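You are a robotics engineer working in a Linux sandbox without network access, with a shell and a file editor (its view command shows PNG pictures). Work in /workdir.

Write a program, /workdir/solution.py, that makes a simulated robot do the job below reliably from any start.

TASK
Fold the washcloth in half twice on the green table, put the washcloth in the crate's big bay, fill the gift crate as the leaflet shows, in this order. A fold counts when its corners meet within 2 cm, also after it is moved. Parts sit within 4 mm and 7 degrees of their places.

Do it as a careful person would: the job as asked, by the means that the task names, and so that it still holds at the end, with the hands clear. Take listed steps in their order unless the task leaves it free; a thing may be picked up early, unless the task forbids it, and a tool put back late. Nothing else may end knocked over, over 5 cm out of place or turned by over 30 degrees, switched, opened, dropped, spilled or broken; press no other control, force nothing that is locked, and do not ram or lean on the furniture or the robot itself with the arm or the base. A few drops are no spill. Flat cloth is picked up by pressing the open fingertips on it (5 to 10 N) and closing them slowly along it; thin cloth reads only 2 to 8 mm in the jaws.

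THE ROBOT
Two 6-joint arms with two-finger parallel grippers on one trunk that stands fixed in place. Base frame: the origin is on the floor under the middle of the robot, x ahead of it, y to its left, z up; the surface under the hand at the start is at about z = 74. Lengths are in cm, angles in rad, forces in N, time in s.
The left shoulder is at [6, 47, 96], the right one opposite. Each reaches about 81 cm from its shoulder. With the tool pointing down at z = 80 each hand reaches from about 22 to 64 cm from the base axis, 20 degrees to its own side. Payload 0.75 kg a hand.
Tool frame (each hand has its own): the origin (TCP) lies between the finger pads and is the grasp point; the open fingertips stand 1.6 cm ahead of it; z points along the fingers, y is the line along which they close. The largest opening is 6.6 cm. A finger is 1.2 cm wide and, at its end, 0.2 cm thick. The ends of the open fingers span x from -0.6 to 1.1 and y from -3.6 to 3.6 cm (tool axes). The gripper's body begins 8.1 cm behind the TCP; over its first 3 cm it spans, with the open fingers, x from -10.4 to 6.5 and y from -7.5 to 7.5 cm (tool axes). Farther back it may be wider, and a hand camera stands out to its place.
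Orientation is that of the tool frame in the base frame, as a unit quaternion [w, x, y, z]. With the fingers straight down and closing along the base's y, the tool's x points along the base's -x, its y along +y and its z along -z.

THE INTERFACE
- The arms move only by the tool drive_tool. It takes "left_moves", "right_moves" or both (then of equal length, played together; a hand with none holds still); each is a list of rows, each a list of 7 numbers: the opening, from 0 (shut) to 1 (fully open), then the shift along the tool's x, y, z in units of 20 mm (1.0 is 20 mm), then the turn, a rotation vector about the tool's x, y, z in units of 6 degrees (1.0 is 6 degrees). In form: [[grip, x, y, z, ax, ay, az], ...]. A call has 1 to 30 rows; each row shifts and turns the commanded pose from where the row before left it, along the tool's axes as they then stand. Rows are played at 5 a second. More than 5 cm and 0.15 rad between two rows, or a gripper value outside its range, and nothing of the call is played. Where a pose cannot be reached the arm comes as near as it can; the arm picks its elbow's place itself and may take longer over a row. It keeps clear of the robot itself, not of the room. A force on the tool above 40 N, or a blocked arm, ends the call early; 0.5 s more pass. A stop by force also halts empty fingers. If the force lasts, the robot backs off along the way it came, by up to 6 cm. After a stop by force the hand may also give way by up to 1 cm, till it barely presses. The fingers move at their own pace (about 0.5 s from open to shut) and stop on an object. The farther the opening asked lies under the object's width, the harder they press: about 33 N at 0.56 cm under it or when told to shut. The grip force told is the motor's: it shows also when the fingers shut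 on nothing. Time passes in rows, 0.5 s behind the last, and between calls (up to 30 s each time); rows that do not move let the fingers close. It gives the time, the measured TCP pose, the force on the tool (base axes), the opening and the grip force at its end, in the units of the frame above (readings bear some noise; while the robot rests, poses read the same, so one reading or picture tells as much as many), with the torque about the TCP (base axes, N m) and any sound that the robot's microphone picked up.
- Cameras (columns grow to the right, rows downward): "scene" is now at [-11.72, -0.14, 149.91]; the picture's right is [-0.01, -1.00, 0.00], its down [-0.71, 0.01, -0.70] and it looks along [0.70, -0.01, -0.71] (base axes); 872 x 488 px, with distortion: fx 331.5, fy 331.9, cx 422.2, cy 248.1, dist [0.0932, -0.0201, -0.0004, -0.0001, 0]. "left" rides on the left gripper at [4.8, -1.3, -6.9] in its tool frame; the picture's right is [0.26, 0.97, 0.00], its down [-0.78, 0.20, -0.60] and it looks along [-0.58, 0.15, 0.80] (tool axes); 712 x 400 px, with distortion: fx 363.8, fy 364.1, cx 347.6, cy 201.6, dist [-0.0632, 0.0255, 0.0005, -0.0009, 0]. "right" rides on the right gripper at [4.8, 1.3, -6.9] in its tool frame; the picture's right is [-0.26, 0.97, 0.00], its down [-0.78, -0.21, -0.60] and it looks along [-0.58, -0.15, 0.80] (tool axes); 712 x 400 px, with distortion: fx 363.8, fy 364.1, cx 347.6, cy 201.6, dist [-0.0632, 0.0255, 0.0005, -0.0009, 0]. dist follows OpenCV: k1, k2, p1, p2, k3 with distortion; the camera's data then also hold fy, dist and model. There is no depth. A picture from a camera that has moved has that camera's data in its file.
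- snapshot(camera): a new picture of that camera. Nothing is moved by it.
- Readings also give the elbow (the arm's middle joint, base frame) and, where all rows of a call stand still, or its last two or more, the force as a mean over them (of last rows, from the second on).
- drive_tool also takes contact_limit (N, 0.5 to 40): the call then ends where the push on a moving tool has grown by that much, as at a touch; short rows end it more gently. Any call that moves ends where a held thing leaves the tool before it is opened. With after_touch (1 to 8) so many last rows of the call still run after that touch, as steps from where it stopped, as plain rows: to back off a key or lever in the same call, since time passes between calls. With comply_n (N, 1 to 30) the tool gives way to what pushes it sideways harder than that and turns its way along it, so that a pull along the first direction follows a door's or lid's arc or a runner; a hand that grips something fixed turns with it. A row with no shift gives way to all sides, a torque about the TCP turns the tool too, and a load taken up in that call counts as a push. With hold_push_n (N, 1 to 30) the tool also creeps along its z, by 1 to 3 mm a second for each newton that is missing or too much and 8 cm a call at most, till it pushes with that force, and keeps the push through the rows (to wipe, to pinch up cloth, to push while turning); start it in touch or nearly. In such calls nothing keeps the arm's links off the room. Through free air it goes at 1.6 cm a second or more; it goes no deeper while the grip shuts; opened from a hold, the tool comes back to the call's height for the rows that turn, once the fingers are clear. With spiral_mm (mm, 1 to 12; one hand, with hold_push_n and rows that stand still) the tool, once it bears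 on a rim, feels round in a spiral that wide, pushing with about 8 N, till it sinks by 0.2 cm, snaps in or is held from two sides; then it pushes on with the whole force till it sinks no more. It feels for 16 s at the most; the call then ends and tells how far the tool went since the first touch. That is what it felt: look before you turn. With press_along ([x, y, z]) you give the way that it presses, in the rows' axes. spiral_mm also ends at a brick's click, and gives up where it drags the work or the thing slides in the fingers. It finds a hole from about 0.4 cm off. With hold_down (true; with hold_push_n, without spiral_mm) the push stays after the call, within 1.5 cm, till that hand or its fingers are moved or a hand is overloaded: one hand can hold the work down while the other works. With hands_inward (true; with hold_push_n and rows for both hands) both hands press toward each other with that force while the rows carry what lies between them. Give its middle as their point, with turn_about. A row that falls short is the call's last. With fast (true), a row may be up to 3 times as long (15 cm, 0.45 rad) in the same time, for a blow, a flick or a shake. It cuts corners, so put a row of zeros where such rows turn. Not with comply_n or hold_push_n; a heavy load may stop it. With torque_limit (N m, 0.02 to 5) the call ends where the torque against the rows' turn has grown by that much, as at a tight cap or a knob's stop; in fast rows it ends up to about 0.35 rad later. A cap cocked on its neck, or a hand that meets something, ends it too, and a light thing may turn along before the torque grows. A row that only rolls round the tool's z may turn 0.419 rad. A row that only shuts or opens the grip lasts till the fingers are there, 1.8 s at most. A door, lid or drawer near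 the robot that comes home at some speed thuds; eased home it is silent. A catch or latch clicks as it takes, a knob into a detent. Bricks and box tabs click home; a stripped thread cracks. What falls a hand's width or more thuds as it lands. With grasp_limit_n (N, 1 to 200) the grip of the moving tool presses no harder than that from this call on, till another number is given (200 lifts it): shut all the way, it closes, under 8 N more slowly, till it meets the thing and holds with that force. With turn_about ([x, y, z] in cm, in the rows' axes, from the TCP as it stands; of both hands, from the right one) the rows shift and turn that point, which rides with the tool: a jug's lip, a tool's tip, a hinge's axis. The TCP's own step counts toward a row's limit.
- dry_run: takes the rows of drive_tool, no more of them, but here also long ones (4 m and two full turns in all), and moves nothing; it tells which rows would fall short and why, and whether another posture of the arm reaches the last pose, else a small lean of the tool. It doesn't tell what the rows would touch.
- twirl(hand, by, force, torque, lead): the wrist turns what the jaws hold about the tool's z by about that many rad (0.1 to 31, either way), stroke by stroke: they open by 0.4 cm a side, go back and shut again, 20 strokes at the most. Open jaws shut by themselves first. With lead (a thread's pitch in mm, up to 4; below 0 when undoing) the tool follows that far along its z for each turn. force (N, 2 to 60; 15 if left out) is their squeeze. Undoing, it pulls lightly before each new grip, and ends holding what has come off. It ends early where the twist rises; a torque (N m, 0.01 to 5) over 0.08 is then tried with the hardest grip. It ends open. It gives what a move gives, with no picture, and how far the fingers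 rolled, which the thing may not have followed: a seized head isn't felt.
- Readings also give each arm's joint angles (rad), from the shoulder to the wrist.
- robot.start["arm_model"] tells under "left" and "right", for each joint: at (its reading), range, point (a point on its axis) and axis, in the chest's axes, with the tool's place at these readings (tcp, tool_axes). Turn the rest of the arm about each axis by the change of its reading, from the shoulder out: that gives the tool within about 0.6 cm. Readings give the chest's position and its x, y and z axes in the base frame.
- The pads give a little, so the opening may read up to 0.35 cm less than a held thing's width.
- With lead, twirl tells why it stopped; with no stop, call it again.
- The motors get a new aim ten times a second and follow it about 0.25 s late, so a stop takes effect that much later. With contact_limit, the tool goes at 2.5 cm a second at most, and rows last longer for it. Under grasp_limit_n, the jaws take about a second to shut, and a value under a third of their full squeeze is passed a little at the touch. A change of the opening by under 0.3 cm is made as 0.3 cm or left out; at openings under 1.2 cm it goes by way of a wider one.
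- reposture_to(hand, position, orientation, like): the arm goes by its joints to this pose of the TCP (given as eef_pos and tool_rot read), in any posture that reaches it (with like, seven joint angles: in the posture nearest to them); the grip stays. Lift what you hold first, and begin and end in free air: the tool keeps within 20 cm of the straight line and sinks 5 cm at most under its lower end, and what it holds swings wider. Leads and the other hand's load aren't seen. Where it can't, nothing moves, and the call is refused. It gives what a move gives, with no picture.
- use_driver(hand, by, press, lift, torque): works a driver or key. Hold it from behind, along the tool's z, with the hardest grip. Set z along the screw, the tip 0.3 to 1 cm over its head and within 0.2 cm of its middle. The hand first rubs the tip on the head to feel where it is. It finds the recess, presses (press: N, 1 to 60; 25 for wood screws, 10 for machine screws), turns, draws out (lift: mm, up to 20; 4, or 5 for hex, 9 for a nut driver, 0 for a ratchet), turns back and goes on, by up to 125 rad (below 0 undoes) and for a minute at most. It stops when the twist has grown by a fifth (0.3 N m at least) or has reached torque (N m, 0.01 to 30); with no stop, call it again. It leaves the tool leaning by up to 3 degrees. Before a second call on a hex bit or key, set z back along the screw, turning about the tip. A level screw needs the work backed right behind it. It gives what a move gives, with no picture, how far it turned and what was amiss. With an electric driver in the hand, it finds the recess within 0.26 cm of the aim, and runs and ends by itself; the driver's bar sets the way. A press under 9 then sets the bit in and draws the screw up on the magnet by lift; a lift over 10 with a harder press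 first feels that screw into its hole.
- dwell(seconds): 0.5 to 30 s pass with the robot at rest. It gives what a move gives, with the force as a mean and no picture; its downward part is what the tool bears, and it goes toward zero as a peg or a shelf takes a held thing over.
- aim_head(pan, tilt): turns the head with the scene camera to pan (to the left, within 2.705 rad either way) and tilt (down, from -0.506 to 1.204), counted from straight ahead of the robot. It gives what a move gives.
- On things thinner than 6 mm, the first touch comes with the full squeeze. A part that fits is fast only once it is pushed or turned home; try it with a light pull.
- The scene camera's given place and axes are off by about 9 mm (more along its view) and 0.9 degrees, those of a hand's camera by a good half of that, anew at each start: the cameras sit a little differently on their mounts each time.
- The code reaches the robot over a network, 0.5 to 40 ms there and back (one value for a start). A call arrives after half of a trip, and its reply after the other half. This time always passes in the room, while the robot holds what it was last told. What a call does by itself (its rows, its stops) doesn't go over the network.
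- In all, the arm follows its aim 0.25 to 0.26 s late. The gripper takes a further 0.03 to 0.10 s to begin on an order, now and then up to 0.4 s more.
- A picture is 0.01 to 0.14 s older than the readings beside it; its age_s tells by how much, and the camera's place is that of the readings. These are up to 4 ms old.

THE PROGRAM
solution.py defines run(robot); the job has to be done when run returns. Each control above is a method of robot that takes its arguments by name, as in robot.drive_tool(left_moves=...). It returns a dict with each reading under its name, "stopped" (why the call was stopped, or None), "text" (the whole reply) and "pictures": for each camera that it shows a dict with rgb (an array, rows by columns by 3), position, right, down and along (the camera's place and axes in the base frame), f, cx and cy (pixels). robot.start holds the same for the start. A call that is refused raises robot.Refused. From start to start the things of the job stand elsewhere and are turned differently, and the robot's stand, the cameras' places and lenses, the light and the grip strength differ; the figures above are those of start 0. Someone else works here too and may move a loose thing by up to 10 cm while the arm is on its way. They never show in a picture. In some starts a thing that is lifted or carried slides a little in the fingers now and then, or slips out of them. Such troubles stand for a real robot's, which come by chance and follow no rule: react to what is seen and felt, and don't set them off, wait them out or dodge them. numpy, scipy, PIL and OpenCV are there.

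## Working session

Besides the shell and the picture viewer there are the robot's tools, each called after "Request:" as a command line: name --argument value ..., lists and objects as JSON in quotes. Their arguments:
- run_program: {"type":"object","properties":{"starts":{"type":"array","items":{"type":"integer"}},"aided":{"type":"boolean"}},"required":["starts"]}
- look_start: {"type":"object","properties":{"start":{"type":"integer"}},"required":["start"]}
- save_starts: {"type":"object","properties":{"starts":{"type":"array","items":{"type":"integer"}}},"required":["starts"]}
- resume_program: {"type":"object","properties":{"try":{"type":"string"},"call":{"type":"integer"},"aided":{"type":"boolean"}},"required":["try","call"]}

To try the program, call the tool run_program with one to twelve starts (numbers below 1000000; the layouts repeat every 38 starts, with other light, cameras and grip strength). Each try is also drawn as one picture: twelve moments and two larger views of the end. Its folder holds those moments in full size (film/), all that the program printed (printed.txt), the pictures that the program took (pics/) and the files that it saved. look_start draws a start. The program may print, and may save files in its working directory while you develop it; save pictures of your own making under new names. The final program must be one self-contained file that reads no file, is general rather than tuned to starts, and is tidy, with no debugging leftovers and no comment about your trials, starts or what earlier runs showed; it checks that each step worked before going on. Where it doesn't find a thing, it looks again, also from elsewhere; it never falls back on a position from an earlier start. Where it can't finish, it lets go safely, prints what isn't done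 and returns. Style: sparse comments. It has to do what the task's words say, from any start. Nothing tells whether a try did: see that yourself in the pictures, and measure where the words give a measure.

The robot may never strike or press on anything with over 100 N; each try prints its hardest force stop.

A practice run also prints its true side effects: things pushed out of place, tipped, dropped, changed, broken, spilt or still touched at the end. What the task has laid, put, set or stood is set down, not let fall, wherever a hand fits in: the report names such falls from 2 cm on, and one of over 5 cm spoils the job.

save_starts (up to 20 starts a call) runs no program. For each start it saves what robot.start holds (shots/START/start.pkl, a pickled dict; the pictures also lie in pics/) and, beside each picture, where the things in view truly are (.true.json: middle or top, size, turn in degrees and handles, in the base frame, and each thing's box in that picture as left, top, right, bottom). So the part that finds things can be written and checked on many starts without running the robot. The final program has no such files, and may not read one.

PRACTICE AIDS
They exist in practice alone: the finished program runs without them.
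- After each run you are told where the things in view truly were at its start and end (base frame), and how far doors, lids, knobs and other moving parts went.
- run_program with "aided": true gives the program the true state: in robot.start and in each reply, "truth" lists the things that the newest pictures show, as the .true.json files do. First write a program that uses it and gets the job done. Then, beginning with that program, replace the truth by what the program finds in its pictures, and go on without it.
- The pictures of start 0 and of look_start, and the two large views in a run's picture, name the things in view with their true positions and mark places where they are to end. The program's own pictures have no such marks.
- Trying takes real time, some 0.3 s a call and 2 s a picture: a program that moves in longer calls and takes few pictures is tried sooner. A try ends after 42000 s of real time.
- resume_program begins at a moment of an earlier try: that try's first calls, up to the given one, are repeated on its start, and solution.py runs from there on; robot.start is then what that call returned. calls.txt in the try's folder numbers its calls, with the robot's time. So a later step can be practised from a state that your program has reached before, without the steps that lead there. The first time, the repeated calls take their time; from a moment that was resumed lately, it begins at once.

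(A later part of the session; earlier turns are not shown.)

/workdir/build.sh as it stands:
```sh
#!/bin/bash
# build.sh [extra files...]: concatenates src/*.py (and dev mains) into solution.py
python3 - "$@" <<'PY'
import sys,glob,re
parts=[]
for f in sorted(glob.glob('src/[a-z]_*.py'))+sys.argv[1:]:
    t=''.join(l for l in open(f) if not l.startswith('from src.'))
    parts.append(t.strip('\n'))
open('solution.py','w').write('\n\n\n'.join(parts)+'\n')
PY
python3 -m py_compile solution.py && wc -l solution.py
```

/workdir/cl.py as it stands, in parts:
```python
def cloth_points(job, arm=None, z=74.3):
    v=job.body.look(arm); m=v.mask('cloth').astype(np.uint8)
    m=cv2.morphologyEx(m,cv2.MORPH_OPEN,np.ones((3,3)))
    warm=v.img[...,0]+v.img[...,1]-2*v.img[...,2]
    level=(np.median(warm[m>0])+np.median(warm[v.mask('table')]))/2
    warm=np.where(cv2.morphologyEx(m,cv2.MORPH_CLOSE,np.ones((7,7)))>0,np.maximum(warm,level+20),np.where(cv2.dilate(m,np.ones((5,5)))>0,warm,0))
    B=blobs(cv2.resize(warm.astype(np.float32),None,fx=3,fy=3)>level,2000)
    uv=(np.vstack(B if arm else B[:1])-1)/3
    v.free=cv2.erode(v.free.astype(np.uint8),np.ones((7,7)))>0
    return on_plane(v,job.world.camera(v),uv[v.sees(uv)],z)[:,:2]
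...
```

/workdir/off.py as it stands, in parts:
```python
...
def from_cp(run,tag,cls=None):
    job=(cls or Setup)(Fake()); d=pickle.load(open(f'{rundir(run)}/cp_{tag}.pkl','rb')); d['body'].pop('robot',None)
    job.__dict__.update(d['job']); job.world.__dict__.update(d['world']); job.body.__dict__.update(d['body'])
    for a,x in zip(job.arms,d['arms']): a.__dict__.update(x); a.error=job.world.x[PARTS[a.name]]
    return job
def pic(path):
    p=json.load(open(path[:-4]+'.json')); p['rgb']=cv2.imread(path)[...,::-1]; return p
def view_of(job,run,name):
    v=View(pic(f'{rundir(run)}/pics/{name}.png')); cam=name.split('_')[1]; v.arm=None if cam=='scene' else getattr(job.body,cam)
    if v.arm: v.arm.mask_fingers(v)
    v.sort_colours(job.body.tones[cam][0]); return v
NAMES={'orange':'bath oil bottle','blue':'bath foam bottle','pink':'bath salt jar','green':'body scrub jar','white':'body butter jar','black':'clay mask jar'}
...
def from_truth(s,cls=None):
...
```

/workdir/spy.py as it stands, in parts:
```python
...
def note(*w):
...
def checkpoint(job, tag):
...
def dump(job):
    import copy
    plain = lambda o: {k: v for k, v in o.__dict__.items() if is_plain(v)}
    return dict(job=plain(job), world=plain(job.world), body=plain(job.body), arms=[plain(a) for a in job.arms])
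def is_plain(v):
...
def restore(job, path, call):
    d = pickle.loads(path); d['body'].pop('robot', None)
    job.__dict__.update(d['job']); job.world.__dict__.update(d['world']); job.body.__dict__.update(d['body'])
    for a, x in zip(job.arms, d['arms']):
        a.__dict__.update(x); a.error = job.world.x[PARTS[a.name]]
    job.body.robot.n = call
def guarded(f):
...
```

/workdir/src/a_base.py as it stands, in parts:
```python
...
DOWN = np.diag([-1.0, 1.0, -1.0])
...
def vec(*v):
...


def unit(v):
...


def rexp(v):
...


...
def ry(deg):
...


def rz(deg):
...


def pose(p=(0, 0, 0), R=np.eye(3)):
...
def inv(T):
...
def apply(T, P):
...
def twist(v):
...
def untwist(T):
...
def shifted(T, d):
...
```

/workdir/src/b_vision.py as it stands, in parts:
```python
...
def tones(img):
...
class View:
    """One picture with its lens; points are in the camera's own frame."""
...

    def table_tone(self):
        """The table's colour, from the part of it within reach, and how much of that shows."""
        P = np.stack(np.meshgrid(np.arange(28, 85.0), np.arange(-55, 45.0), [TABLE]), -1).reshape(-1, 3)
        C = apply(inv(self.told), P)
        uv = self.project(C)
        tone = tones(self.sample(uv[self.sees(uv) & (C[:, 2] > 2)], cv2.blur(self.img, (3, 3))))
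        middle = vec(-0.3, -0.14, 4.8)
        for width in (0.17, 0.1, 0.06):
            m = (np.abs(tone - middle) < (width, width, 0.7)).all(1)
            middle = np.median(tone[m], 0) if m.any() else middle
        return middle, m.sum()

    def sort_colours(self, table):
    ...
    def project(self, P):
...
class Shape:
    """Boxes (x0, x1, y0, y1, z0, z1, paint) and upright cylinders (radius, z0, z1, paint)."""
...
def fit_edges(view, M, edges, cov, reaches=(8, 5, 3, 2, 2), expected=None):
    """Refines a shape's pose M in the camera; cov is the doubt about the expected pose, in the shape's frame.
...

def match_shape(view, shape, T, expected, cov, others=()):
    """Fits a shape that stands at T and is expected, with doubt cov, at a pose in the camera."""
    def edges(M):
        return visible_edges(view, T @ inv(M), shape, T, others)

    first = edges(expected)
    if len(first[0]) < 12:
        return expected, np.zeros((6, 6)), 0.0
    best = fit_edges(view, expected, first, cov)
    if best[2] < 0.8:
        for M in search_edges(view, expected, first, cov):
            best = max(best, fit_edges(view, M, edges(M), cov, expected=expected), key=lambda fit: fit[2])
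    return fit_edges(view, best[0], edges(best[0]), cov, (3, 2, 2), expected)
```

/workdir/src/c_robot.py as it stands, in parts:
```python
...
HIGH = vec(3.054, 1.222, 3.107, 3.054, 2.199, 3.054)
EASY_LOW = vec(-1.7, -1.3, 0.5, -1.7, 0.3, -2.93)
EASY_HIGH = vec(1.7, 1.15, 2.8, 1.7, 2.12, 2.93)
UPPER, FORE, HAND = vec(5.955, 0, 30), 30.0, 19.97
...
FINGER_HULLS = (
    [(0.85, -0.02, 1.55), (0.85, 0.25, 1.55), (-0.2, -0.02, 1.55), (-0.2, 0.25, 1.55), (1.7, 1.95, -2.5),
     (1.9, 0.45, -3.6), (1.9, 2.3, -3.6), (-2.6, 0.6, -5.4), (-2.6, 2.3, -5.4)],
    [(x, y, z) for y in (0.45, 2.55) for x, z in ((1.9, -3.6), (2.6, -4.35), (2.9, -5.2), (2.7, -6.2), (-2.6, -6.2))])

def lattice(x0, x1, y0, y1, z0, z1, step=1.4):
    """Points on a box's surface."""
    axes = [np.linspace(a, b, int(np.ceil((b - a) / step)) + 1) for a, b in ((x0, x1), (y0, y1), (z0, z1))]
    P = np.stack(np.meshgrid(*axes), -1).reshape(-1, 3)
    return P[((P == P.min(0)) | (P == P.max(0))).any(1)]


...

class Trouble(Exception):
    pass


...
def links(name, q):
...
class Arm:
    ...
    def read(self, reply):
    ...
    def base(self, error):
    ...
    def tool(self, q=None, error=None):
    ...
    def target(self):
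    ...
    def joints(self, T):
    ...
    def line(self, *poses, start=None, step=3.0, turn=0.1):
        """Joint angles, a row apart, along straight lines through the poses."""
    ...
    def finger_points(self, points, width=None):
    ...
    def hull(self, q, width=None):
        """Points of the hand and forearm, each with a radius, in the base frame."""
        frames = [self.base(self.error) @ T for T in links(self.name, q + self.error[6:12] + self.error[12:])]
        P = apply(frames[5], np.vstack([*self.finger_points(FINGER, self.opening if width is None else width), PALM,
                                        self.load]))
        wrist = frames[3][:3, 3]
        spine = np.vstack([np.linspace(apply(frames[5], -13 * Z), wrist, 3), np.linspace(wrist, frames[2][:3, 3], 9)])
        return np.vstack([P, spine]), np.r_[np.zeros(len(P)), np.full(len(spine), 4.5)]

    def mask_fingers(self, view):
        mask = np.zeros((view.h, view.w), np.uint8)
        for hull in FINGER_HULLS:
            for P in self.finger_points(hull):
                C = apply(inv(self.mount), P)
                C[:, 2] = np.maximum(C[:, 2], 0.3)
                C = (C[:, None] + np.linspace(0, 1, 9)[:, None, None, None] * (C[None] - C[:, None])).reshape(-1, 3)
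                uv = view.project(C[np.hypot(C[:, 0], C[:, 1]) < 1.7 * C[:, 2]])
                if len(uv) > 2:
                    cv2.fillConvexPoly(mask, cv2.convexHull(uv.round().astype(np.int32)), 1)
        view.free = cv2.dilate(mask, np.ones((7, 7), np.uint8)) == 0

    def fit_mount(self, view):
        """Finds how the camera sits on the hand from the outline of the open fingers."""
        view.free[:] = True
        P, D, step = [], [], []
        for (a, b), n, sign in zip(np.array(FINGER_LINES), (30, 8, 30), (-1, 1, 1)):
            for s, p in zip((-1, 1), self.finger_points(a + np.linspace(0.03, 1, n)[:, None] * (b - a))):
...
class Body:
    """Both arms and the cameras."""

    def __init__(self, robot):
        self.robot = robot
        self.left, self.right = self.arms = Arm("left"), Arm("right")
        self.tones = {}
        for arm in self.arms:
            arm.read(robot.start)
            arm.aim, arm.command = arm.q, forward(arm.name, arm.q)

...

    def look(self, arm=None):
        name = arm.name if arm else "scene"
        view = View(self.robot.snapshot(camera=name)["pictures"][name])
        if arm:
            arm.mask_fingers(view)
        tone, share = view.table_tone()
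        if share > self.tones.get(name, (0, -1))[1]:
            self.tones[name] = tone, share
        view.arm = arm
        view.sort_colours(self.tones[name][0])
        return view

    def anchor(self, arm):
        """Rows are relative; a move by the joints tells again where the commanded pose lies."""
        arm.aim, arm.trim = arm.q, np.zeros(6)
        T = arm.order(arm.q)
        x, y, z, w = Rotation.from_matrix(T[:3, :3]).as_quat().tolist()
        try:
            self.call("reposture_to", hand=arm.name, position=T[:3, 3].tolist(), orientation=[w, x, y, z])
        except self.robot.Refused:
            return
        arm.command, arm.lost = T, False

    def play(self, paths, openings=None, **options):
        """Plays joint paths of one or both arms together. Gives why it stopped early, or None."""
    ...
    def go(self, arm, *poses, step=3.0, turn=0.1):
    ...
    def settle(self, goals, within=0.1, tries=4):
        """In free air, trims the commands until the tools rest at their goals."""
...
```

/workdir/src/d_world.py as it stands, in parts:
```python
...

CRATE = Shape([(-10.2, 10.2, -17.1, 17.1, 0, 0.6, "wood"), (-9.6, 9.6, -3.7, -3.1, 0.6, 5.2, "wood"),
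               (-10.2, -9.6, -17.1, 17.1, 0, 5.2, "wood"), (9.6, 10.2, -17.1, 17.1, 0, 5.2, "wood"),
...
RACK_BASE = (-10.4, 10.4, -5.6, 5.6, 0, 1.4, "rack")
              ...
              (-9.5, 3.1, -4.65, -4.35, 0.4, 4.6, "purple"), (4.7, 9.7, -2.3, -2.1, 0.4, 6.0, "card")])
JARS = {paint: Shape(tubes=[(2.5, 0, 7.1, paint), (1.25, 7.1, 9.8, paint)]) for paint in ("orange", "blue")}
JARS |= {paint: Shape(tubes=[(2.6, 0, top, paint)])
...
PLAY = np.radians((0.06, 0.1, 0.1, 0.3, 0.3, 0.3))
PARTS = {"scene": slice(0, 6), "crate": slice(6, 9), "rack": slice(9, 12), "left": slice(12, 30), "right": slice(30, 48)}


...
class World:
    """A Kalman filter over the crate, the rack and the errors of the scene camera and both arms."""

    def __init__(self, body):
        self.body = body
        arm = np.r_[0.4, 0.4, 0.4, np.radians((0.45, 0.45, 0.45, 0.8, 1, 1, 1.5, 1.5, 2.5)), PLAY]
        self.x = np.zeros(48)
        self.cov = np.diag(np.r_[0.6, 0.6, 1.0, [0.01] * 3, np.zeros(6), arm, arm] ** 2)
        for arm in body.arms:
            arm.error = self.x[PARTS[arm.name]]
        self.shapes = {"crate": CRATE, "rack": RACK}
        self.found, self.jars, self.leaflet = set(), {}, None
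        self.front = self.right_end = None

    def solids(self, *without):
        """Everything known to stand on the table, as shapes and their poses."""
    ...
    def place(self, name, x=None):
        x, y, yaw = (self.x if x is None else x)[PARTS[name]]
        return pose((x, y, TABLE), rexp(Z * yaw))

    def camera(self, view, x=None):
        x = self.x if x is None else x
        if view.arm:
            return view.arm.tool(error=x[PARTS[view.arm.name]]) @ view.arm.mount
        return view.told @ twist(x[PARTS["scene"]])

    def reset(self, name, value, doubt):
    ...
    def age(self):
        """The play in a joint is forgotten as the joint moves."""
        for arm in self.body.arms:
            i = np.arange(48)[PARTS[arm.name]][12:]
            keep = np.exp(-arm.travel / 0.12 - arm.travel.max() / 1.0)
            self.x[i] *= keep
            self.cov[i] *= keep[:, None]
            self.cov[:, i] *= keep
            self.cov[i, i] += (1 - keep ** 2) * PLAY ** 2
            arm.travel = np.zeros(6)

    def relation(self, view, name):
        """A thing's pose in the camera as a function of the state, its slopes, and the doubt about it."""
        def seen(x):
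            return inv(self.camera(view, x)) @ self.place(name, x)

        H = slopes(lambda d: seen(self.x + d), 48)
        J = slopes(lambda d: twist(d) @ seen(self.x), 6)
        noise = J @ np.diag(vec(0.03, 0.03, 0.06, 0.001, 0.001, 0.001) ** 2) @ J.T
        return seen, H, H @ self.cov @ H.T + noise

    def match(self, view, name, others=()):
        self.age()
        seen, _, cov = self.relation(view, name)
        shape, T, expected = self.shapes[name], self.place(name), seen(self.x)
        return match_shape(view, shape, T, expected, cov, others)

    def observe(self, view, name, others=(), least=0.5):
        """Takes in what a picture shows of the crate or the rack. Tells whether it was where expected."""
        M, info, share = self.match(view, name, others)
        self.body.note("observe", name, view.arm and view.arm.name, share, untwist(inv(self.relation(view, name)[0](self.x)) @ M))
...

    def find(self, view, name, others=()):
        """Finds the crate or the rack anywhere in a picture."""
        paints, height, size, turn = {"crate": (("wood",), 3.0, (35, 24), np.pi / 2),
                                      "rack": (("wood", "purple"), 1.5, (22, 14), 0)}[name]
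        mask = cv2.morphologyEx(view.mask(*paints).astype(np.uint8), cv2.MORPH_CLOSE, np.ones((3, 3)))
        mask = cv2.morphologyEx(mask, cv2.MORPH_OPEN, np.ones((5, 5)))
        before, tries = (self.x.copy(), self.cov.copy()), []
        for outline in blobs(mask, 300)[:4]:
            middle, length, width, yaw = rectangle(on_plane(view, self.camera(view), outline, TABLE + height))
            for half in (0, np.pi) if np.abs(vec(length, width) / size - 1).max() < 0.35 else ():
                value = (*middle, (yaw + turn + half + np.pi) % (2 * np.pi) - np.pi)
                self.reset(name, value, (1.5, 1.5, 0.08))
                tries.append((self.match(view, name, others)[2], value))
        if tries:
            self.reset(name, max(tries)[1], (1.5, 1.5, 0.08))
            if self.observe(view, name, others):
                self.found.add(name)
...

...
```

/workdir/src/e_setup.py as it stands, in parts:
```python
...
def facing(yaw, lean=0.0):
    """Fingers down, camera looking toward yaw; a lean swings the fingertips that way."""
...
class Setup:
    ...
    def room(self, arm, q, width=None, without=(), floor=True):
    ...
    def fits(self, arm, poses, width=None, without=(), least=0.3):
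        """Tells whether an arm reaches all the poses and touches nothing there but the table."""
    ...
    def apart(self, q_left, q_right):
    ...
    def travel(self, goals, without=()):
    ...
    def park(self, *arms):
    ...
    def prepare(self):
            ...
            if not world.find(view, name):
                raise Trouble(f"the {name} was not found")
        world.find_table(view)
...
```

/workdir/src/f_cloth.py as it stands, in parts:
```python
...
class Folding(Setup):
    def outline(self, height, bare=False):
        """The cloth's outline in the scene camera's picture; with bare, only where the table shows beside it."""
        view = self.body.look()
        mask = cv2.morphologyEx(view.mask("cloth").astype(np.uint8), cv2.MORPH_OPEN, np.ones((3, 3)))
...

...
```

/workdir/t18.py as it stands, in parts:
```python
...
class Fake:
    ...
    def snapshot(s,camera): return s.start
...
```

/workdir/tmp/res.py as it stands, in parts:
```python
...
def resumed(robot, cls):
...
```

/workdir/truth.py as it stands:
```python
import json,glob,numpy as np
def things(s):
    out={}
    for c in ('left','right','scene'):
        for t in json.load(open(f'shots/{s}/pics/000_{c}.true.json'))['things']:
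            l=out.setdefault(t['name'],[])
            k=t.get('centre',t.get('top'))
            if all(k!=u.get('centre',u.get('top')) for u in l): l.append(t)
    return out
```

View /workdir/tmp/m.png

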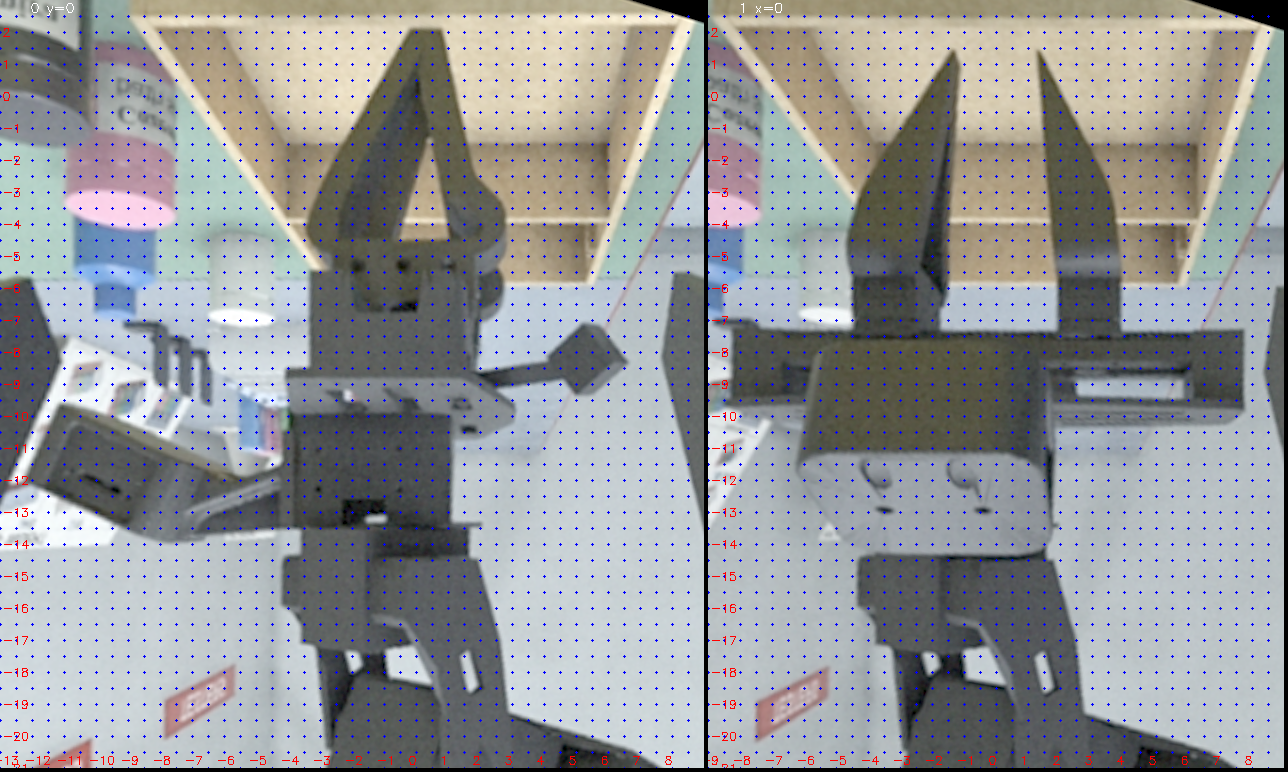

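```bash
cd /workdir && python3 - <<'E'
s=open('src/c_robot.py').read()
a=s.index('def lattice('); b=s.index('class Trouble')
s=s[:a]+'''def prism(outline, half, step=1.2):
    """Points round an outline in x and z, drawn out to either side in y."""
    corners = np.array(outline, float)
    rim = np.vstack([np.linspace(a, b, int(np.linalg.norm(b - a) / step) + 1, endpoint=False)
                     for a, b in zip(corners, np.roll(corners, -1, 0))])
    return np.array([(x, y, z) for x, z in rim for y in np.linspace(-half, half, int(2 * half / step) + 2)])


FINGER = np.array([(x, y, z) for z in np.linspace(1.6, -8, 17)
                   for x in np.linspace(np.interp(-z, (-1.6, 3.6, 5), (-0.4, -2.4, -2.8)),
                                        np.interp(-z, (-1.6, 2.4, 3.6), (0.9, 1.9, 2.9)), 4)
                   for y in (np.interp(-z, (0, 3.6), (0, 0.4)), np.interp(-z, (-1.6, 3.6), (0.27, 2.5)))])
PALM = np.vstack([prism([(-2.7, -8.1), (2.8, -8.1), (2.8, -10.7), (-2.7, -10.7)], 7.5),
                  prism([(2.8, -8.3), (4.3, -7.6), (5.3, -6.8), (6.6, -8.2), (5.5, -9.4), (2.8, -9.2)], 2.2),
                  prism([(-3.2, -11), (-6.2, -11.4), (-10.4, -9.7), (-11.4, -12), (-7.3, -14), (-3.2, -14)], 2.3)])


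'''+s[b:]
s=s.replace("np.r_[np.zeros(len(P)), np.full(len(spine), 4.5)]","np.r_[np.zeros(len(P)), 3.5, 4.0, np.full(len(spine) - 2, 4.5)]")
open('src/c_robot.py','w').write(s)
E
cat > t24.py <<'E'
from off import *
job,t=from_truth(0,Folding); L,R=job.arms; print(len(PALM))
def G(x,z,lean,yaw): return pose((x,0,z),facing(yaw,lean))
for sl,sr in ((1,1),(-1,1),(1,-1),(-1,-1)):
    def pair(d,splay):
        P=pose((34,0,84),rz(-90))
        return P@G(-d,0,sl*splay/2,90-90*sl),P@G(0,0,sr*splay/2,90+90*sr)
    L.opening,R.opening=.3,.3
    for d in (3.5,4.5,8.3,9.5,14):
        print(sl,sr,d,' '.join(f'{s}:{job.apart(L.joints(pair(d,s)[0]),R.joints(pair(d,s)[1])):.1f}' for s in range(96,0,-8)))
E
python3 t24.py
```

```text
389
1 1 3.5 96:0.6 88:0.7 80:0.0 72:0.3 64:0.3 56:0.2 48:-0.0 40:-1.9 32:-3.1 24:-2.8 16:-2.5 8:-2.7
1 1 4.5 96:1.6 88:1.7 80:1.0 72:0.2 64:0.2 56:0.2 48:0.2 40:-1.0 32:-2.7 24:-2.6 16:-2.3 8:-2.3
1 1 8.3 96:5.4 88:5.5 80:4.8 72:2.9 64:0.9 56:0.2 48:0.5 40:0.1 32:0.2 24:-0.9 16:-2.8 8:-3.1
1 1 9.5 96:6.6 88:6.7 80:6.0 72:4.1 64:2.1 56:0.2 48:0.4 40:0.0 32:0.3 24:0.1 16:-1.7 8:-3.3
1 1 14 96:11.1 88:11.2 80:10.5 72:8.6 64:6.6 56:4.7 48:2.9 40:0.8 32:0.3 24:0.1 16:0.4 8:0.4
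-1 1 3.5 96:0.4 88:0.5 80:0.6 72:0.6 64:0.8 56:0.9 48:-0.0 40:-1.9 32:-3.1 24:-2.8 16:-2.5 8:-2.7
-1 1 4.5 96:1.3 88:1.4 80:1.5 72:1.6 64:1.7 56:1.9 48:0.9 40:-1.0 32:-2.7 24:-2.6 16:-2.3 8:-2.3
-1 1 8.3 96:5.1 88:5.2 80:5.3 72:5.4 64:4.7 56:3.5 48:2.7 40:2.0 32:1.0 24:-0.9 16:-2.8 8:-3.1
-1 1 9.5 96:6.3 88:6.4 80:6.5 72:6.6 64:5.6 56:4.2 48:3.2 40:2.2 32:1.7 24:0.3 16:-1.7 8:-3.3
-1 1 14 96:10.8 88:10.8 80:11.0 72:11.1 64:9.6 56:8.0 48:6.4 40:5.0 32:3.6 24:2.5 16:1.3 8:0.8
1 -1 3.5 96:0.4 88:0.5 80:0.6 72:0.6 64:0.8 56:0.9 48:-0.0 40:-1.9 32:-3.1 24:-2.8 16:-2.5 8:-2.7
1 -1 4.5 96:1.3 88:1.4 80:1.5 72:1.6 64:1.7 56:1.9 48:0.9 40:-1.0 32:-2.7 24:-2.6 16:-2.3 8:-2.3
1 -1 8.3 96:5.1 88:5.2 80:5.3 72:5.4 64:4.7 56:3.5 48:2.7 40:2.0 32:1.0 24:-0.9 16:-2.8 8:-3.1
1 -1 9.5 96:6.3 88:6.4 80:6.5 72:6.6 64:5.6 56:4.2 48:3.2 40:2.2 32:1.7 24:0.3 16:-1.7 8:-3.3
1 -1 14 96:10.8 88:10.8 80:11.0 72:11.1 64:9.6 56:8.0 48:6.4 40:5.0 32:3.6 24:2.5 16:1.3 8:0.8
-1 -1 3.5 96:0.1 88:0.0 80:0.1 72:0.2 64:0.3 56:0.0 48:0.2 40:0.2 32:0.0 24:0.0 16:-0.5 8:-2.7
-1 -1 4.5 96:0.9 88:1.0 80:1.1 72:1.2 64:1.3 56:0.5 48:0.3 40:0.3 32:0.2 24:0.2 16:0.0 8:-1.7
-1 -1 8.3 96:4.7 88:4.8 80:4.9 72:5.0 64:5.1 56:4.3 48:2.9 40:1.5 32:0.1 24:0.1 16:0.0 8:0.2
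-1 -1 9.5 96:5.9 88:6.0 80:6.1 72:6.2 64:6.3 56:5.5 48:4.1 40:2.7 32:1.3 24:0.0 16:0.0 8:0.1
-1 -1 14 96:10.4 88:10.5 80:10.6 72:10.7 64:10.8 56:10.0 48:8.6 40:7.2 32:5.8 24:4.5 16:3.2 8:2.0
```

```bash
cd /workdir && cat > t24.py <<'E'
from off import *
def G(x,z,lean): return pose((x,0,z),facing(180,lean))
job,t=from_truth(0,Folding); L,R=job.arms
GR={'long':(G(-7.8,3.5,-35),G(.75,3.9,10)),'short':(G(-4.9,3.5,-35),G(3.2,3.9,10)),'card':(G(-2.2,3.3,-45),G(1.6,5.4,20))}
for n,(a,b) in GR.items():
  for tilt in (0,10):
    P=pose((34,0,80),rz(-90)@ry(tilt))@pose(-b[0,3]*X); L.opening=R.opening=.3
    print(n,tilt,'%.1f'%job.apart(L.joints(P@a),R.joints(P@b)),L.joints(P@a),R.joints(P@b),R.joints(P@b@pose(-7*Z))[2])
slots=[('long',0,4.5),('short',-3.2,0),('short',-3.2,-4.5),('card',7.2,-2.2)]
for s in range(38):
    job,t=from_truth(s,Folding); L=job.left; A=job.world.place('rack'); o=[]
    job.world.shapes['rack']=Shape([RACK_BASE])
    for n,x,y in slots:
        r=''
        for yaw in (0,180):
            T=A@pose((x,y,.4),rz(yaw))@GR[n][0]
            r+=str(int(job.fits(L,[T,T@pose(-6*Z),shifted(T,3*Z)],2.4,least=.5)))
            if r=='00': print('   ',s,n,job.world.x[9:12],[L.joints(A@pose((x,y,.4),rz(w))@GR[n][0]) for w in (0,180)],[round(job.room(L,L.joints(A@pose((x,y,.4),rz(w))@GR[n][0]),2.4,floor=False),1) for w in (0,180)])
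        o.append(r)
    if any(r[0]=='0' for r in o): print(s,' '.join(o))
E
python3 t24.py | cut -c1-200
```

```text
long 0 1.1 [0.77 0.42 1.94 0.94 0.54 1.57] [ 1.    0.71  1.25  0.11  1.04 -0.62] 1.2236712651258286
long 10 1.1 [0.83 0.42 1.8  0.49 0.65 2.05] [ 0.95  0.61  1.46  0.28  0.8  -0.79] 1.491556929043977
short 0 1.0 [0.78 0.43 1.92 0.93 0.53 1.59] [ 1.    0.71  1.25  0.11  1.04 -0.62] 1.2236712651258286
short 10 1.0 [0.84 0.43 1.78 0.48 0.66 2.07] [ 0.95  0.61  1.46  0.28  0.8  -0.79] 1.491556929043977
card 0 1.6 [0.8  0.51 1.88 1.34 0.53 1.23] [ 0.96  0.61  1.42  0.26  0.85 -0.76] 1.4377534365961568
card 10 1.6 [0.86 0.5  1.76 0.81 0.54 1.79] [ 0.91  0.53  1.61  0.54  0.64 -1.03] 1.6737243024639106
    4 card [40.7  24.6  -1.15] [array([0.48, 0.52, 2.19, 2.01, 0.51, 0.57]), array([ 0.81,  1.44,  0.2 , -0.3 ,  2.24, -0.43])] [np.float64(0.9), np.float64(1.0)]
4 10 11 01 00
    5 card [36.   29.8  -1.12] [array([0.39, 0.43, 2.44, 2.17, 0.6 , 0.32]), array([ 0.8 ,  1.02,  1.06, -0.23,  1.81, -0.29])] [np.float64(0.9), np.float64(0.9)]
5 11 11 01 00
    11 short [30.7  32.   -1.57] [array([-0.22,  0.26,  2.64,  1.06,  0.7 ,  0.37]), array([ 0.95,  0.48,  2.12, -0.39,  1.09, -0.35])] [np.float64(0.4), np.float64(0.4)]
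11 11 11 00 11
14 11 11 01 01
    16 card [41.3  32.9  -0.87] [array([0.3 , 0.47, 2.33, 2.26, 0.52, 0.38]), array([ 0.6 ,  1.24,  0.61, -0.21,  2.05, -0.29])] [np.float64(0.9), np.float64(0.9)]
16 10 01 01 00
    19 card [40.9  34.5  -0.96] [array([0.22, 0.46, 2.34, 2.08, 0.57, 0.42]), array([ 0.62,  1.12,  0.86, -0.25,  1.91, -0.33])] [np.float64(0.9), np.float64(0.9)]
19 11 11 01 00
20 11 11 11 01
21 11 11 01 01
    25 card [35.5  27.1  -1.01] [array([0.53, 0.44, 2.42, 2.46, 0.55, 0.25]), array([ 0.8 ,  1.13,  0.84, -0.16,  1.94, -0.21])] [np.float64(0.9), np.float64(0.9)]
25 01 01 01 00
```

```bash
cd /workdir && python3 - <<'E'
s=open('src/c_robot.py').read()
s=s.replace("EASY_LOW = vec(-1.7, -1.3, 0.5, -1.7, 0.3, -2.93)\nEASY_HIGH = vec(1.7, 1.15, 2.8, 1.7, 2.12, 2.93)","EASY_LOW = vec(-1.7, -1.3, 0.5, -2.6, 0.3, -2.93)\nEASY_HIGH = vec(1.7, 1.15, 2.8, 2.6, 2.12, 2.93)")
s=s.replace('''PALM = np.vstack([prism([(-2.7, -8.1), (2.8, -8.1), (2.8, -10.7), (-2.7, -10.7)], 7.5),
                  prism([(2.8, -8.3), (4.3, -7.6), (5.3, -6.8), (6.6, -8.2), (5.5, -9.4), (2.8, -9.2)], 2.2),
                  prism([(-3.2, -11), (-6.2, -11.4), (-10.4, -9.7), (-11.4, -12), (-7.3, -14), (-3.2, -14)], 2.3)])''','''PALM = (prism([(-2.7, -8.1), (2.8, -8.1), (2.8, -10.7), (-2.7, -10.7)], 7.5),
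        prism([(2.8, -8.3), (4.3, -7.6), (5.3, -6.8), (6.6, -8.2), (5.5, -9.4), (2.8, -9.2)], 2.2),
        prism([(-3.2, -11), (-6.2, -11.4), (-10.4, -9.7), (-11.4, -12), (-7.3, -14), (-3.2, -14)], 2.3))''')
s=s.replace('''self.opening if width is None else width), PALM,
                                        self.load]))''','''self.opening if width is None else width),
                                        *PALM, self.load]))''')
s=s.replace('''    def mask_fingers(self, view):
        mask = np.zeros((view.h, view.w), np.uint8)
        for hull in FINGER_HULLS:
            for P in self.finger_points(hull):
                C = apply(inv(self.mount), P)
                C[:, 2] = np.maximum(C[:, 2], 0.3)
                C = (C[:, None] + np.linspace(0, 1, 9)[:, None, None, None] * (C[None] - C[:, None])).reshape(-1, 3)
                uv = view.project(C[np.hypot(C[:, 0], C[:, 1]) < 1.7 * C[:, 2]])
                if len(uv) > 2:
                    cv2.fillConvexPoly(mask, cv2.convexHull(uv.round().astype(np.int32)), 1)
        view.free = cv2.dilate(mask, np.ones((7, 7), np.uint8)) == 0
''','''    def mask_fingers(self, view):
        for hull in FINGER_HULLS:
            for P in self.finger_points(hull):
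                C = apply(inv(self.mount), P)
                C[:, 2] = np.maximum(C[:, 2], 0.3)
                view.cover((C[:, None] + np.linspace(0, 1, 9)[:, None, None, None] * (C[None] - C[:, None])).reshape(-1, 3))

    def mask_arm(self, view, camera):
        """Leaves this arm out of another camera's picture."""
        frames = [inv(camera) @ self.base(self.error) @ T for T in links(self.name, self.q + self.error[6:12])]
        for P in (*self.finger_points(FINGER), *PALM):
            view.cover(apply(frames[5], P))
        joints = [apply(frames[5], -12 * Z), *(frames[i][:3, 3] for i in (3, 2, 1))]
        ball = 4.5 * unit(np.array(list(product((-1, 0, 1), repeat=3)), float))
        for a, b in zip(joints, joints[1:]):
            view.cover((np.linspace(a, b, 6)[:, None] + ball).reshape(-1, 3))
''')
open('src/c_robot.py','w').write(s)
s=open('src/b_vision.py').read()
s=s.replace('''    def table_tone(self):''','''    def cover(self, P):
        """Leaves out what lies behind a convex body."""
        uv = self.project(P[np.hypot(P[:, 0], P[:, 1]) < 1.7 * P[:, 2]])
        if len(uv) > 2:
            mask, hull = np.zeros((self.h, self.w), np.uint8), cv2.convexHull(uv.round().astype(np.int32))
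            cv2.fillConvexPoly(mask, hull, 1)
            self.free &= cv2.polylines(mask, [hull], True, 1, 6) == 0

    def table_tone(self):''')
s=s.replace('''def match_shape(view, shape, T, expected, cov, others=()):''','''def match_shape(view, shape, T, expected, cov, others=(), reach=8):''')
s=s.replace("best = fit_edges(view, expected, first, cov)\n","best = fit_edges(view, expected, first, cov, (reach, 0.6 * reach, 3, 2, 2))\n")
open('src/b_vision.py','w').write(s)

s=open('src/c_robot.py').read()
a=s.index('    def look(self, arm=None):'); b=s.index('    def anchor(')
s=s[:a]+s[b:]
s=s.replace('''    """Both arms and the cameras."""''','''    """Moves both arms."""''').replace("        self.tones = {}\n","")
open('src/c_robot.py','w').write(s)

s=open('src/d_world.py').read()
a=s.index('CRATE = Shape('); b=s.index('JARS = {')
s=s[:a]+'''def boxes_at(T, boxes):
    """Boxes that were moved and turned by quarters."""
    corners = [apply(T, np.reshape(box[:6], (3, 2)).T.astype(float)) for box in boxes]
    return [(*np.c_[P.min(0), P.max(0)].ravel(), box[6]) for P, box in zip(corners, boxes)]


CRATE = [(-10.2, 10.2, -17.1, 17.1, 0, 0.6, "wood"), (-9.6, 9.6, -3.7, -3.1, 0.6, 5.2, "wood"),
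         (-10.2, -9.6, -17.1, 17.1, 0, 5.2, "wood"), (9.6, 10.2, -17.1, 17.1, 0, 5.2, "wood"),
         (-9.6, 9.6, -17.1, -16.5, 0, 5.2, "wood"), (-9.6, 9.6, 16.5, 17.1, 0, 5.2, "wood")]
RACK = [(-10.4, 10.4, -5.6, 5.6, 0, 1.4, "rack")]
PLATES = {
    "long": [(-9.5, 9.5, -0.15, 0.15, 0, 2.1, "purple")]
    + [(a, b, -0.15, 0.15, 2.1, 4.2, "purple") for a, b in ((-9.5, -3.45), (-3.05, 3.05), (3.45, 9.5))],
    "short": [(-6.3, 6.3, -0.15, 0.15, 2.2, 4.2, "purple")]
    + [(a, b, -0.15, 0.15, 0, 2.2, "purple") for a, b in ((-6.3, -0.18), (0.18, 6.3))],
    "card": [(-2.5, 2.5, -0.1, 0.1, 0, 5.6, "card")]}
SLOTS = (("long", pose((0, 4.5, 0.4))), ("short", pose((-3.2, 0, 0.4))), ("short", pose((-3.2, -4.5, 0.4))),
         ("card", pose((7.25, -2.2, 0.4))))


def rack_shape(slots):
    return Shape(RACK + [box for kind, T in slots for box in boxes_at(T, PLATES[kind])])


'''+s[b:]
s=s.replace('''"left": slice(12, 30), "right": slice(30, 48)}''','''"left": slice(12, 30),
         "right": slice(30, 48), "held": slice(48, 54)}''')
s=s.replace('''"""A Kalman filter over the crate, the rack and the errors of the scene camera and both arms."""''','''"""A Kalman filter over the crate, the rack, a held thing and the errors of the scene camera and both arms."""''')
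s=s.replace("self.x = np.zeros(48)","self.x = np.zeros(54)").replace("np.zeros(6), arm, arm] ** 2)","np.zeros(6), arm, arm, np.zeros(6)] ** 2)")
s=s.replace('''self.shapes = {"crate": CRATE, "rack": RACK}''','''self.shapes = {"crate": Shape(CRATE), "rack": rack_shape(SLOTS)}''')
s=s.replace('''        self.front = self.right_end = None
''','''        self.front = self.right_end = self.holder = self.grip = None
        self.tones = {}

    def look(self, arm=None):
        name = arm.name if arm else "scene"
        view = View(self.body.robot.snapshot(camera=name)["pictures"][name])
        view.arm = arm
        for other in self.body.arms:
            if other is arm:
                arm.mask_fingers(view)
            else:
                other.mask_arm(view, self.camera(view))
        tone, share = view.table_tone()
        if share > self.tones.get(name, (0, -1))[1]:
            self.tones[name] = tone, share
        view.sort_colours(self.tones[name][0])
        return view

    def hold(self, arm, shape, grip, doubt):
        """From now on a shape rides with a hand, at about the pose grip in its frame."""
        self.drop()
        self.holder, self.grip, self.shapes["held"] = arm, grip, shape
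        self.reset("held", 0, doubt)
        arm.load = apply(grip, shape.P[::1 + len(shape.P) // 120])

    def drop(self):
        if self.holder:
            self.holder.load = np.zeros((0, 3))
        self.holder = None

    def in_hand(self, x=None):
        return self.grip @ twist((self.x if x is None else x)[PARTS["held"]])
''')
s=s.replace('''        x, y, yaw = (self.x if x is None else x)[PARTS[name]]
''','''        x = self.x if x is None else x
        if name == "held":
            return self.holder.tool(error=x[PARTS[self.holder.name]]) @ self.in_hand(x)
        x, y, yaw = x[PARTS[name]]
''')
s=s.replace("np.arange(48)[PARTS","np.arange(len(self.x))[PARTS").replace("seen(self.x + d), 48)","seen(self.x + d), len(self.x))")
s=s.replace('''    def match(self, view, name, others=()):
        self.age()
        seen, _, cov = self.relation(view, name)
        shape, T, expected = self.shapes[name], self.place(name), seen(self.x)
        return match_shape(view, shape, T, expected, cov, others)

    def observe(self, view, name, others=(), least=0.5):
        """Takes in what a picture shows of the crate or the rack. Tells whether it was where expected."""
        M, info, share = self.match(view, name, others)''','''    def around(self, name):
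        """All that may hide a thing or show behind it."""
        held = [(self.shapes["held"], self.place("held"))] if self.holder and name != "held" else []
        return self.solids(name) + held

    def match(self, view, name):
        self.age()
        seen, _, cov = self.relation(view, name)
        reach = 14 if name == "held" and view.arm is self.holder else 8
        return match_shape(view, self.shapes[name], self.place(name), seen(self.x), cov, self.around(name), reach)

    def observe(self, view, name, least=0.5):
        """Takes in what a picture shows of the crate, the rack or the held thing. Tells whether it was found."""
        M, info, share = self.match(view, name)''')
s=s.replace("def find(self, view, name, others=()):","def find(self, view, name):").replace("self.match(view, name, others)[2]","self.match(view, name)[2]").replace("if self.observe(view, name, others):","if self.observe(view, name):")
open('src/d_world.py','w').write(s)
for f in ('src/e_setup.py','src/f_cloth.py'):
    s=open(f).read().replace("self.body.look(","self.world.look(").replace("body.look(","world.look("); open(f,'w').write(s)
s=open('cl.py').read().replace("job.body.look(","job.world.look("); open('cl.py','w').write(s)
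s=open('spy.py').read()
s=s.replace('''    job.__dict__.update(d['job']); job.world''','''    if len(d['world']['x'])==48: d['world']['x']=np.r_[d['world']['x'],np.zeros(6)]; d['world']['cov']=np.pad(d['world']['cov'],(0,6)); d['world']['tones']=d['body'].pop('tones')
    for k,v in d.get('shapes',{}).items(): job.world.shapes[k]=Shape(*v)
    job.__dict__.update(d['job']); job.world''')
s=s.replace("    job.body.robot.n = call","    job.world.holder=getattr(job,d['holder']) if d.get('holder') else None\n    job.body.robot.n = call")
s=s.replace("arms=[plain(a) for a in job.arms])","arms=[plain(a) for a in job.arms], holder=job.world.holder and job.world.holder.name, shapes={k:(v.boxes,v.tubes,v.step) for k,v in job.world.shapes.items()})")
open('spy.py','w').write(s)
s=open('off.py').read()
s=s.replace('''    job.__dict__.update(d['job']); job.world''','''    if len(d['world']['x'])==48: d['world']['x']=np.r_[d['world']['x'],np.zeros(6)]; d['world']['cov']=np.pad(d['world']['cov'],(0,6)); d['world']['tones']=d['body'].pop('tones')
    for k,v in d.get('shapes',{}).items(): job.world.shapes[k]=Shape(*v)
    job.__dict__.update(d['job']); job.world''',1).replace("    return job\ndef pic","    job.world.holder=getattr(job,d['holder']) if d.get('holder') else None\n    return job\ndef pic").replace("job.body.tones","job.world.tones")
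open('off.py','w').write(s)
E
grep -n "tones\b" src/*.py | cut -c1-140; python3 - <<'E'
import json
t=json.load(open('/workdir/shots/0/pics/000_scene.true.json'))
for x in t['things'][:7]: print(json.dumps(x)[:330])
E
```

```text
src/b_vision.py:31:def tones(img):
src/b_vision.py:64:        tone = tones(self.sample(uv[self.sees(uv) & (C[:, 2] > 2)], cv2.blur(self.img, (3, 3))))
src/b_vision.py:72:        tone = tones(cv2.GaussianBlur(self.img, (0, 0), 0.8)) - table.astype(np.float32)
src/d_world.py:95:        self.tones = {}
src/d_world.py:107:        if share > self.tones.get(name, (0, -1))[1]:
src/d_world.py:108:            self.tones[name] = tone, share
src/d_world.py:109:        view.sort_colours(self.tones[name][0])
{"name": "washcloth", "centre": [48.6, 6.9, 74.4], "corners": [[33.4, 21.1, 74.3], [34.1, -8.1, 74.3], [63.3, -7.2, 74.4], [63.1, 21.8, 74.3]], "top_z": 75.8, "own_corners": [[33.4, 21.1, 74.3], [34.1, -8.1, 74.3], [63.3, -7.2, 74.4], [63.1, 21.8, 74.3]], "lies_open": 0.98, "box": [339, 236, 451, 320]}
{"name": "green table", "top": [65.5, -3.0, 74.0], "size": [118.0, 84.0], "yaw": -90.0}
{"name": "crate's big bay", "top": [38.3, -23.3, 74.6], "size": [19.6, 19.2], "yaw": -90.0}
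{"name": "long divider", "centre": [42.2, 31.2, 76.5], "size": [19.0, 0.3, 4.2], "yaw": -108.0, "tilt": 0, "foot_top_z": [74.4, 78.6], "box": [271, 274, 338, 299]}
{"name": "short divider", "centre": [38.9, 35.6, 76.5], "size": [12.6, 0.3, 4.2], "yaw": -108.0, "tilt": 0, "foot_top_z": [74.4, 78.6], "box": [261, 287, 308, 306]}
{"name": "short divider", "centre": [34.6, 37.0, 76.5], "size": [12.6, 0.3, 4.2], "yaw": -108.0, "tilt": 0, "foot_top_z": [74.4, 78.6], "box": [249, 301, 298, 322]}
{"name": "gift card", "centre": [33.6, 26.4, 77.2], "size": [5.0, 0.2, 5.6], "yaw": -108.0, "tilt": 0, "foot_top_z": [74.4, 80.0], "box": [304, 304, 326, 320]}
```

```bash
cd /workdir && cat > src/g_plates.py <<'E'
from src.f_cloth import *


# The dividers and the card

GRIPS = {kind: [pose((x, 0, z), facing(180, lean)) for x, z, lean in grips] for kind, grips in (
    ("long", ((-7.9, 3.5, -40), (0.9, 3.9, 12))), ("short", ((-5.0, 3.5, -40), (3.3, 3.9, 12))),
    ("card", ((-2.2, 3.3, -45), (1.6, 5.4, 20))))}
SEATS = (pose((0, -10.1, 0.6), rz(180)), pose((3.25, -10.1, 0.6), rz(-90)), pose((-3.25, -10.1, 0.6), rz(-90)),
         pose((-10.35, 6.03, 1.2), rz(-90)))
SHAPES = {kind: Shape(boxes, step=0.25) for kind, boxes in PLATES.items()}
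CLAMPED = (0.2, 0.05, 0.25, 0.008, 0.02, 0.008)


def clamped(grip):
    """A plate's pose in the hand once the pads have squared it."""
    R = rexp(np.cross(grip[:3, 1], Y * np.sign(grip[1, 1]))) @ grip[:3, :3]
    return pose(grip[:3, 3] * (1, 0, 1), R)


def entry(kind):
    """Poses of a plate relative to its seat: one corner goes in first and bears on that end of the slot."""
    if kind == "card":
        steps = ((-0.25, -0.4, 4.8, 12), (-0.25, -0.4, 3.25, 12), (-0.25, 0.2, 3.25, 12), (-0.25, 0.2, 2.2, 12),
                 (0.1, 0.2, 2.1, 12), (0.2, 0.2, 2.1, 0), (0, 0.08, 1.6, 0), (0, 0.03, 0.45, 0))
    else:
        tilt = 6 if kind == "long" else 9
        steps = ((-0.25, 0, 5.8, tilt), (-0.25, 0, 3.9, tilt), (0.15, 0, 3.8, tilt), (0.22, 0, 3.8, 0), (0, 0, 3.3, 0),
                 (0, 0, -0.1, 0))
    half = PLATES[kind][0][1]
    return [pose((half + x, y, z), ry(tilt)) @ pose(-half * X) for x, y, z, tilt in steps]


class Fitting(Folding):
    def sight(self, arm, name):
        """Looks at the crate or the rack with a hand's camera. If it has been moved, finds it anew and says no."""
        world = self.world
        if world.observe(world.look(arm), name, 0.4):
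            return True
        self.park()
        if not world.find(world.look(), name):
            raise Trouble(f"the {name} was not found")
        return False

    def draw_plate(self, index):
        """The left hand takes a plate out of the rack by one end, leaving room for the right hand."""
        body, world, arm = self.body, self.world, self.left
        kind, slot = SLOTS[index]
        for _ in range(3):
            grips = [slot @ pose(R=rz(yaw)) @ GRIPS[kind][0] for yaw in (0, 180)]
            world.shapes["rack"] = rack_shape(SLOTS[index + 1:])
            grips = [G for least in (0.5, 0.1) for G in grips for T in [world.place("rack") @ G]
                     if self.fits(arm, [T, T @ pose(-6 * Z), shifted(T, 3 * Z)], 2.4, least=least)]
            world.shapes["rack"] = rack_shape(SLOTS[index:])
            if not grips:
                raise Trouble("the rack is out of reach")
            arm.opening = 4.5
            self.travel({arm: world.place("rack") @ grips[0] @ pose(-6 * Z)})
            if self.sight(arm, "rack"):
                break
        else:
            raise Trouble("the rack does not stay in sight")
        T, arm.opening = world.place("rack") @ grips[0], 2.2
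        body.go(arm, T @ pose(-3 * Z), T, step=1.0)
        body.settle({arm: T}, 0.15, 2)
        body.grip(arm, 0, 3)
        body.note("left grip", untwist(inv(T) @ arm.tool()), arm.width)
        world.hold(arm, SHAPES[kind], clamped(inv(arm.tool()) @ T @ inv(GRIPS[kind][0])), CLAMPED)
        world.shapes["rack"] = rack_shape(SLOTS[index + 1:])
        body.go(arm, shifted(T, 1.5 * Z), step=0.5)
        body.go(arm, shifted(T, 5 * Z), step=2.0)

    def hand_over(self, kind):
        body, world, left, right = self.body, self.world, self.left, self.right
        grip = GRIPS[kind][1]
        meeting = pose((34, 0, 80), rz(-90)) @ pose(-grip[0, 3] * X)
        right.opening = 4.5
        self.travel({left: meeting @ inv(world.in_hand()), right: meeting @ grip @ pose(-6 * Z)})
        if not any([world.observe(world.look(arm), "held", 0.4) for arm in (None, right)]):
            return False
        T, right.opening = world.place("held") @ grip, 2.2
        stopped = body.go(right, T @ pose(-3 * Z), T, step=1.0)
        body.settle({right: T}, 0.15, 2)
        body.grip(right, 0, 3)
        body.note("right grip", stopped, untwist(inv(T) @ right.tool()), right.width)
        world.hold(right, SHAPES[kind], clamped(inv(right.tool()) @ world.place("held")), CLAMPED)
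        away = left.line(left.target() @ pose(-7 * Z), step=2.0)
        body.play({left: [left.aim] * 2 + away}, {left: [2.4]})
        return True

    def insert(self, kind, seat):
        body, world, arm = self.body, self.world, self.right

        def poses():
            return [world.place("crate") @ seat @ T @ inv(world.in_hand()) for T in entry(kind)]

        self.travel({arm: shifted(poses()[0], 2 * Z), self.left: pose((36, 45, 101), DOWN)})
        body.go(arm, poses()[0], step=1.0)
        body.settle({arm: poses()[0]}, 0.2, 2)
        for view in (world.look(), world.look(arm)):
            world.observe(view, "crate", 0.4)
            world.observe(view, "held", 0.4)
        body.note("hover", self.truth())
        way = poses()
        body.go(arm, way[0], step=0.5)
        body.settle({arm: way[0]}, 0.1)
        for T in way[1:-1]:
            stopped = body.play({arm: arm.line(T, step=0.35, turn=0.03)})
            body.note("entry", stopped, untwist(inv(T) @ arm.tool()), arm.force, self.truth())
        stopped = body.play({arm: arm.line(way[-1], step=0.4)}, contact_limit=18)
        body.note("seat", stopped, untwist(inv(way[-1]) @ arm.tool()), arm.force, self.truth())
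        world.look(arm)
        world.drop()
        body.play({arm: [arm.aim] * 2 + arm.line(arm.target() @ pose(-6 * Z), step=1.5)}, {arm: [1.4]})
        world.shapes["crate"] = Shape(world.shapes["crate"].boxes + boxes_at(seat, PLATES[kind]))
E
cat > kit.py <<'E'
KIND={'long':'long divider','short':'short divider','card':'gift card'}
def truth_of(job):
    """held plate relative to the crate: truth minus estimate"""
    tr=job.body.robot.truth; w=job.world
    if not tr or not w.holder: return None
    if job.fresh: w.look()
    S=w.shapes['held']; P=inv(w.place('crate'))@w.place('held'); e=apply(P,S.middle)
    c=np.array(tr["crate's big bay"][0]['top'])-(0,6.7,.6)
    t=min((t for n in (*KIND.values(),*NAMES) for t in tr.get(n,[])),key=lambda t:np.linalg.norm(t['centre']-c-e))
    return 'true',t['centre']-c,'est',e,'yaw',t['yaw'],round(float(np.degrees(np.arctan2(P[1,0],P[0,0]))),1),'tilt',t.get('tilt'),round(float(np.degrees(np.arccos(min(1,P[2,2])))),1),'crate',c[:2]
NAMES=('bath oil bottle','bath foam bottle','bath salt jar','body scrub jar','body butter jar','clay mask jar')
Setup.truth=truth_of; Setup.fresh=True
E
cat > m22.py <<'E'
@guarded
def run(robot):
    job=resumed(robot,Fitting)
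    for i in (0,1):
        kind=SLOTS[i][0]
        job.draw_plate(i); note('drawn',job.truth()); job.world.look(job.left)
        if not job.hand_over(kind): return
        note('handed',job.truth()); job.world.look(job.right); checkpoint(job,f'handed{i}')
        job.insert(kind,SEATS[i]); checkpoint(job,f'in{i}')
E
./build.sh spy.py tmp/res.py kit.py m22.py
```

```text
1527 solution.py
```

Request:
resume_program --try "runs/031_start0" --call 20 --aided true

```text
start 0: the program ran to its end; ended at 114 s after 86 calls; force stops 0; side effects: none; picture: runs/034_start0/film.png
truly, at the start (base frame, cm): washcloth middle [48.6, 6.9, 74.4], its own corners [[33.4, 21.1, 74.3], [34.1, -8.1, 74.3], [63.3, -7.2, 74.4], [63.1, 21.8, 74.3]], 98% lying open; green table top [65.5, -3.0, 74.0], turned -90.0 degrees; crate's big bay top [38.3, -23.3, 74.6], turned -90.0 degrees; long divider middle [42.2, 31.2, 76.5], turned -108.0 degrees; short divider middle [38.9, 35.6, 76.5], turned -108.0 degrees; short divider middle [34.6, 37.0, 76.5], turned -108.0 degrees; gift card middle [33.6, 26.4, 77.2], turned -108.0 degrees; bath oil bottle middle [68.2, -17.7, 78.9], turned -158.0 degrees; bath foam bottle middle [60.2, -37.6, 78.9], turned 52.0 degrees; bath salt jar middle [54.5, -25.8, 77.7], turned -105.0 degrees; body scrub jar middle [79.8, -38.2, 77.7], turned 30.0 degrees; body butter jar middle [56.4, -52.3, 77.2], turned 41.0 degrees; clay mask jar middle [55.2, -18.2, 77.2], turned -180.0 degrees; lane divider middle [61.0, -80.5, 76.9], turned -90.0 degrees; lane divider middle [61.0, -85.5, 76.9], turned -90.0 degrees; divider rack middle [37.9, 32.6, 74.7], turned -108.0 degrees
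truly, at the end (base frame, cm): washcloth middle [48.6, 6.9, 74.4], its own corners [[33.4, 21.1, 74.3], [34.1, -8.1, 74.3], [63.3, -7.2, 74.4], [63.1, 21.8, 74.3]], 98% lying open; green table top [65.5, -3.0, 74.0], turned -90.0 degrees; crate's big bay top [38.3, -23.3, 74.6], turned -90.0 degrees; long divider middle [38.4, -40.1, 76.7], turned -180.0 degrees; short divider middle [41.6, -40.0, 76.7], turned -90.0 degrees; short divider middle [34.5, 37.0, 76.5], turned -107.0 degrees; gift card middle [33.6, 26.4, 77.2], turned -107.0 degrees; bath oil bottle middle [68.2, -17.7, 78.9], turned -158.0 degrees; bath foam bottle middle [60.2, -37.6, 78.9], turned 52.0 degrees; bath salt jar middle [54.5, -25.8, 77.7], turned -105.0 degrees; body scrub jar middle [79.8, -38.2, 77.7], turned 30.0 degrees; body butter jar middle [56.4, -52.3, 77.2], turned 41.0 degrees; clay mask jar middle [55.2, -18.2, 77.2], turned -180.0 degrees; gift crate middle [38.1, -30.0, 76.6], turned -90.0 degrees; divider rack middle [37.8, 32.6, 74.7], turned -107.0 degrees; lane divider middle [61.0, -80.5, 76.9], turned -90.0 degrees
```

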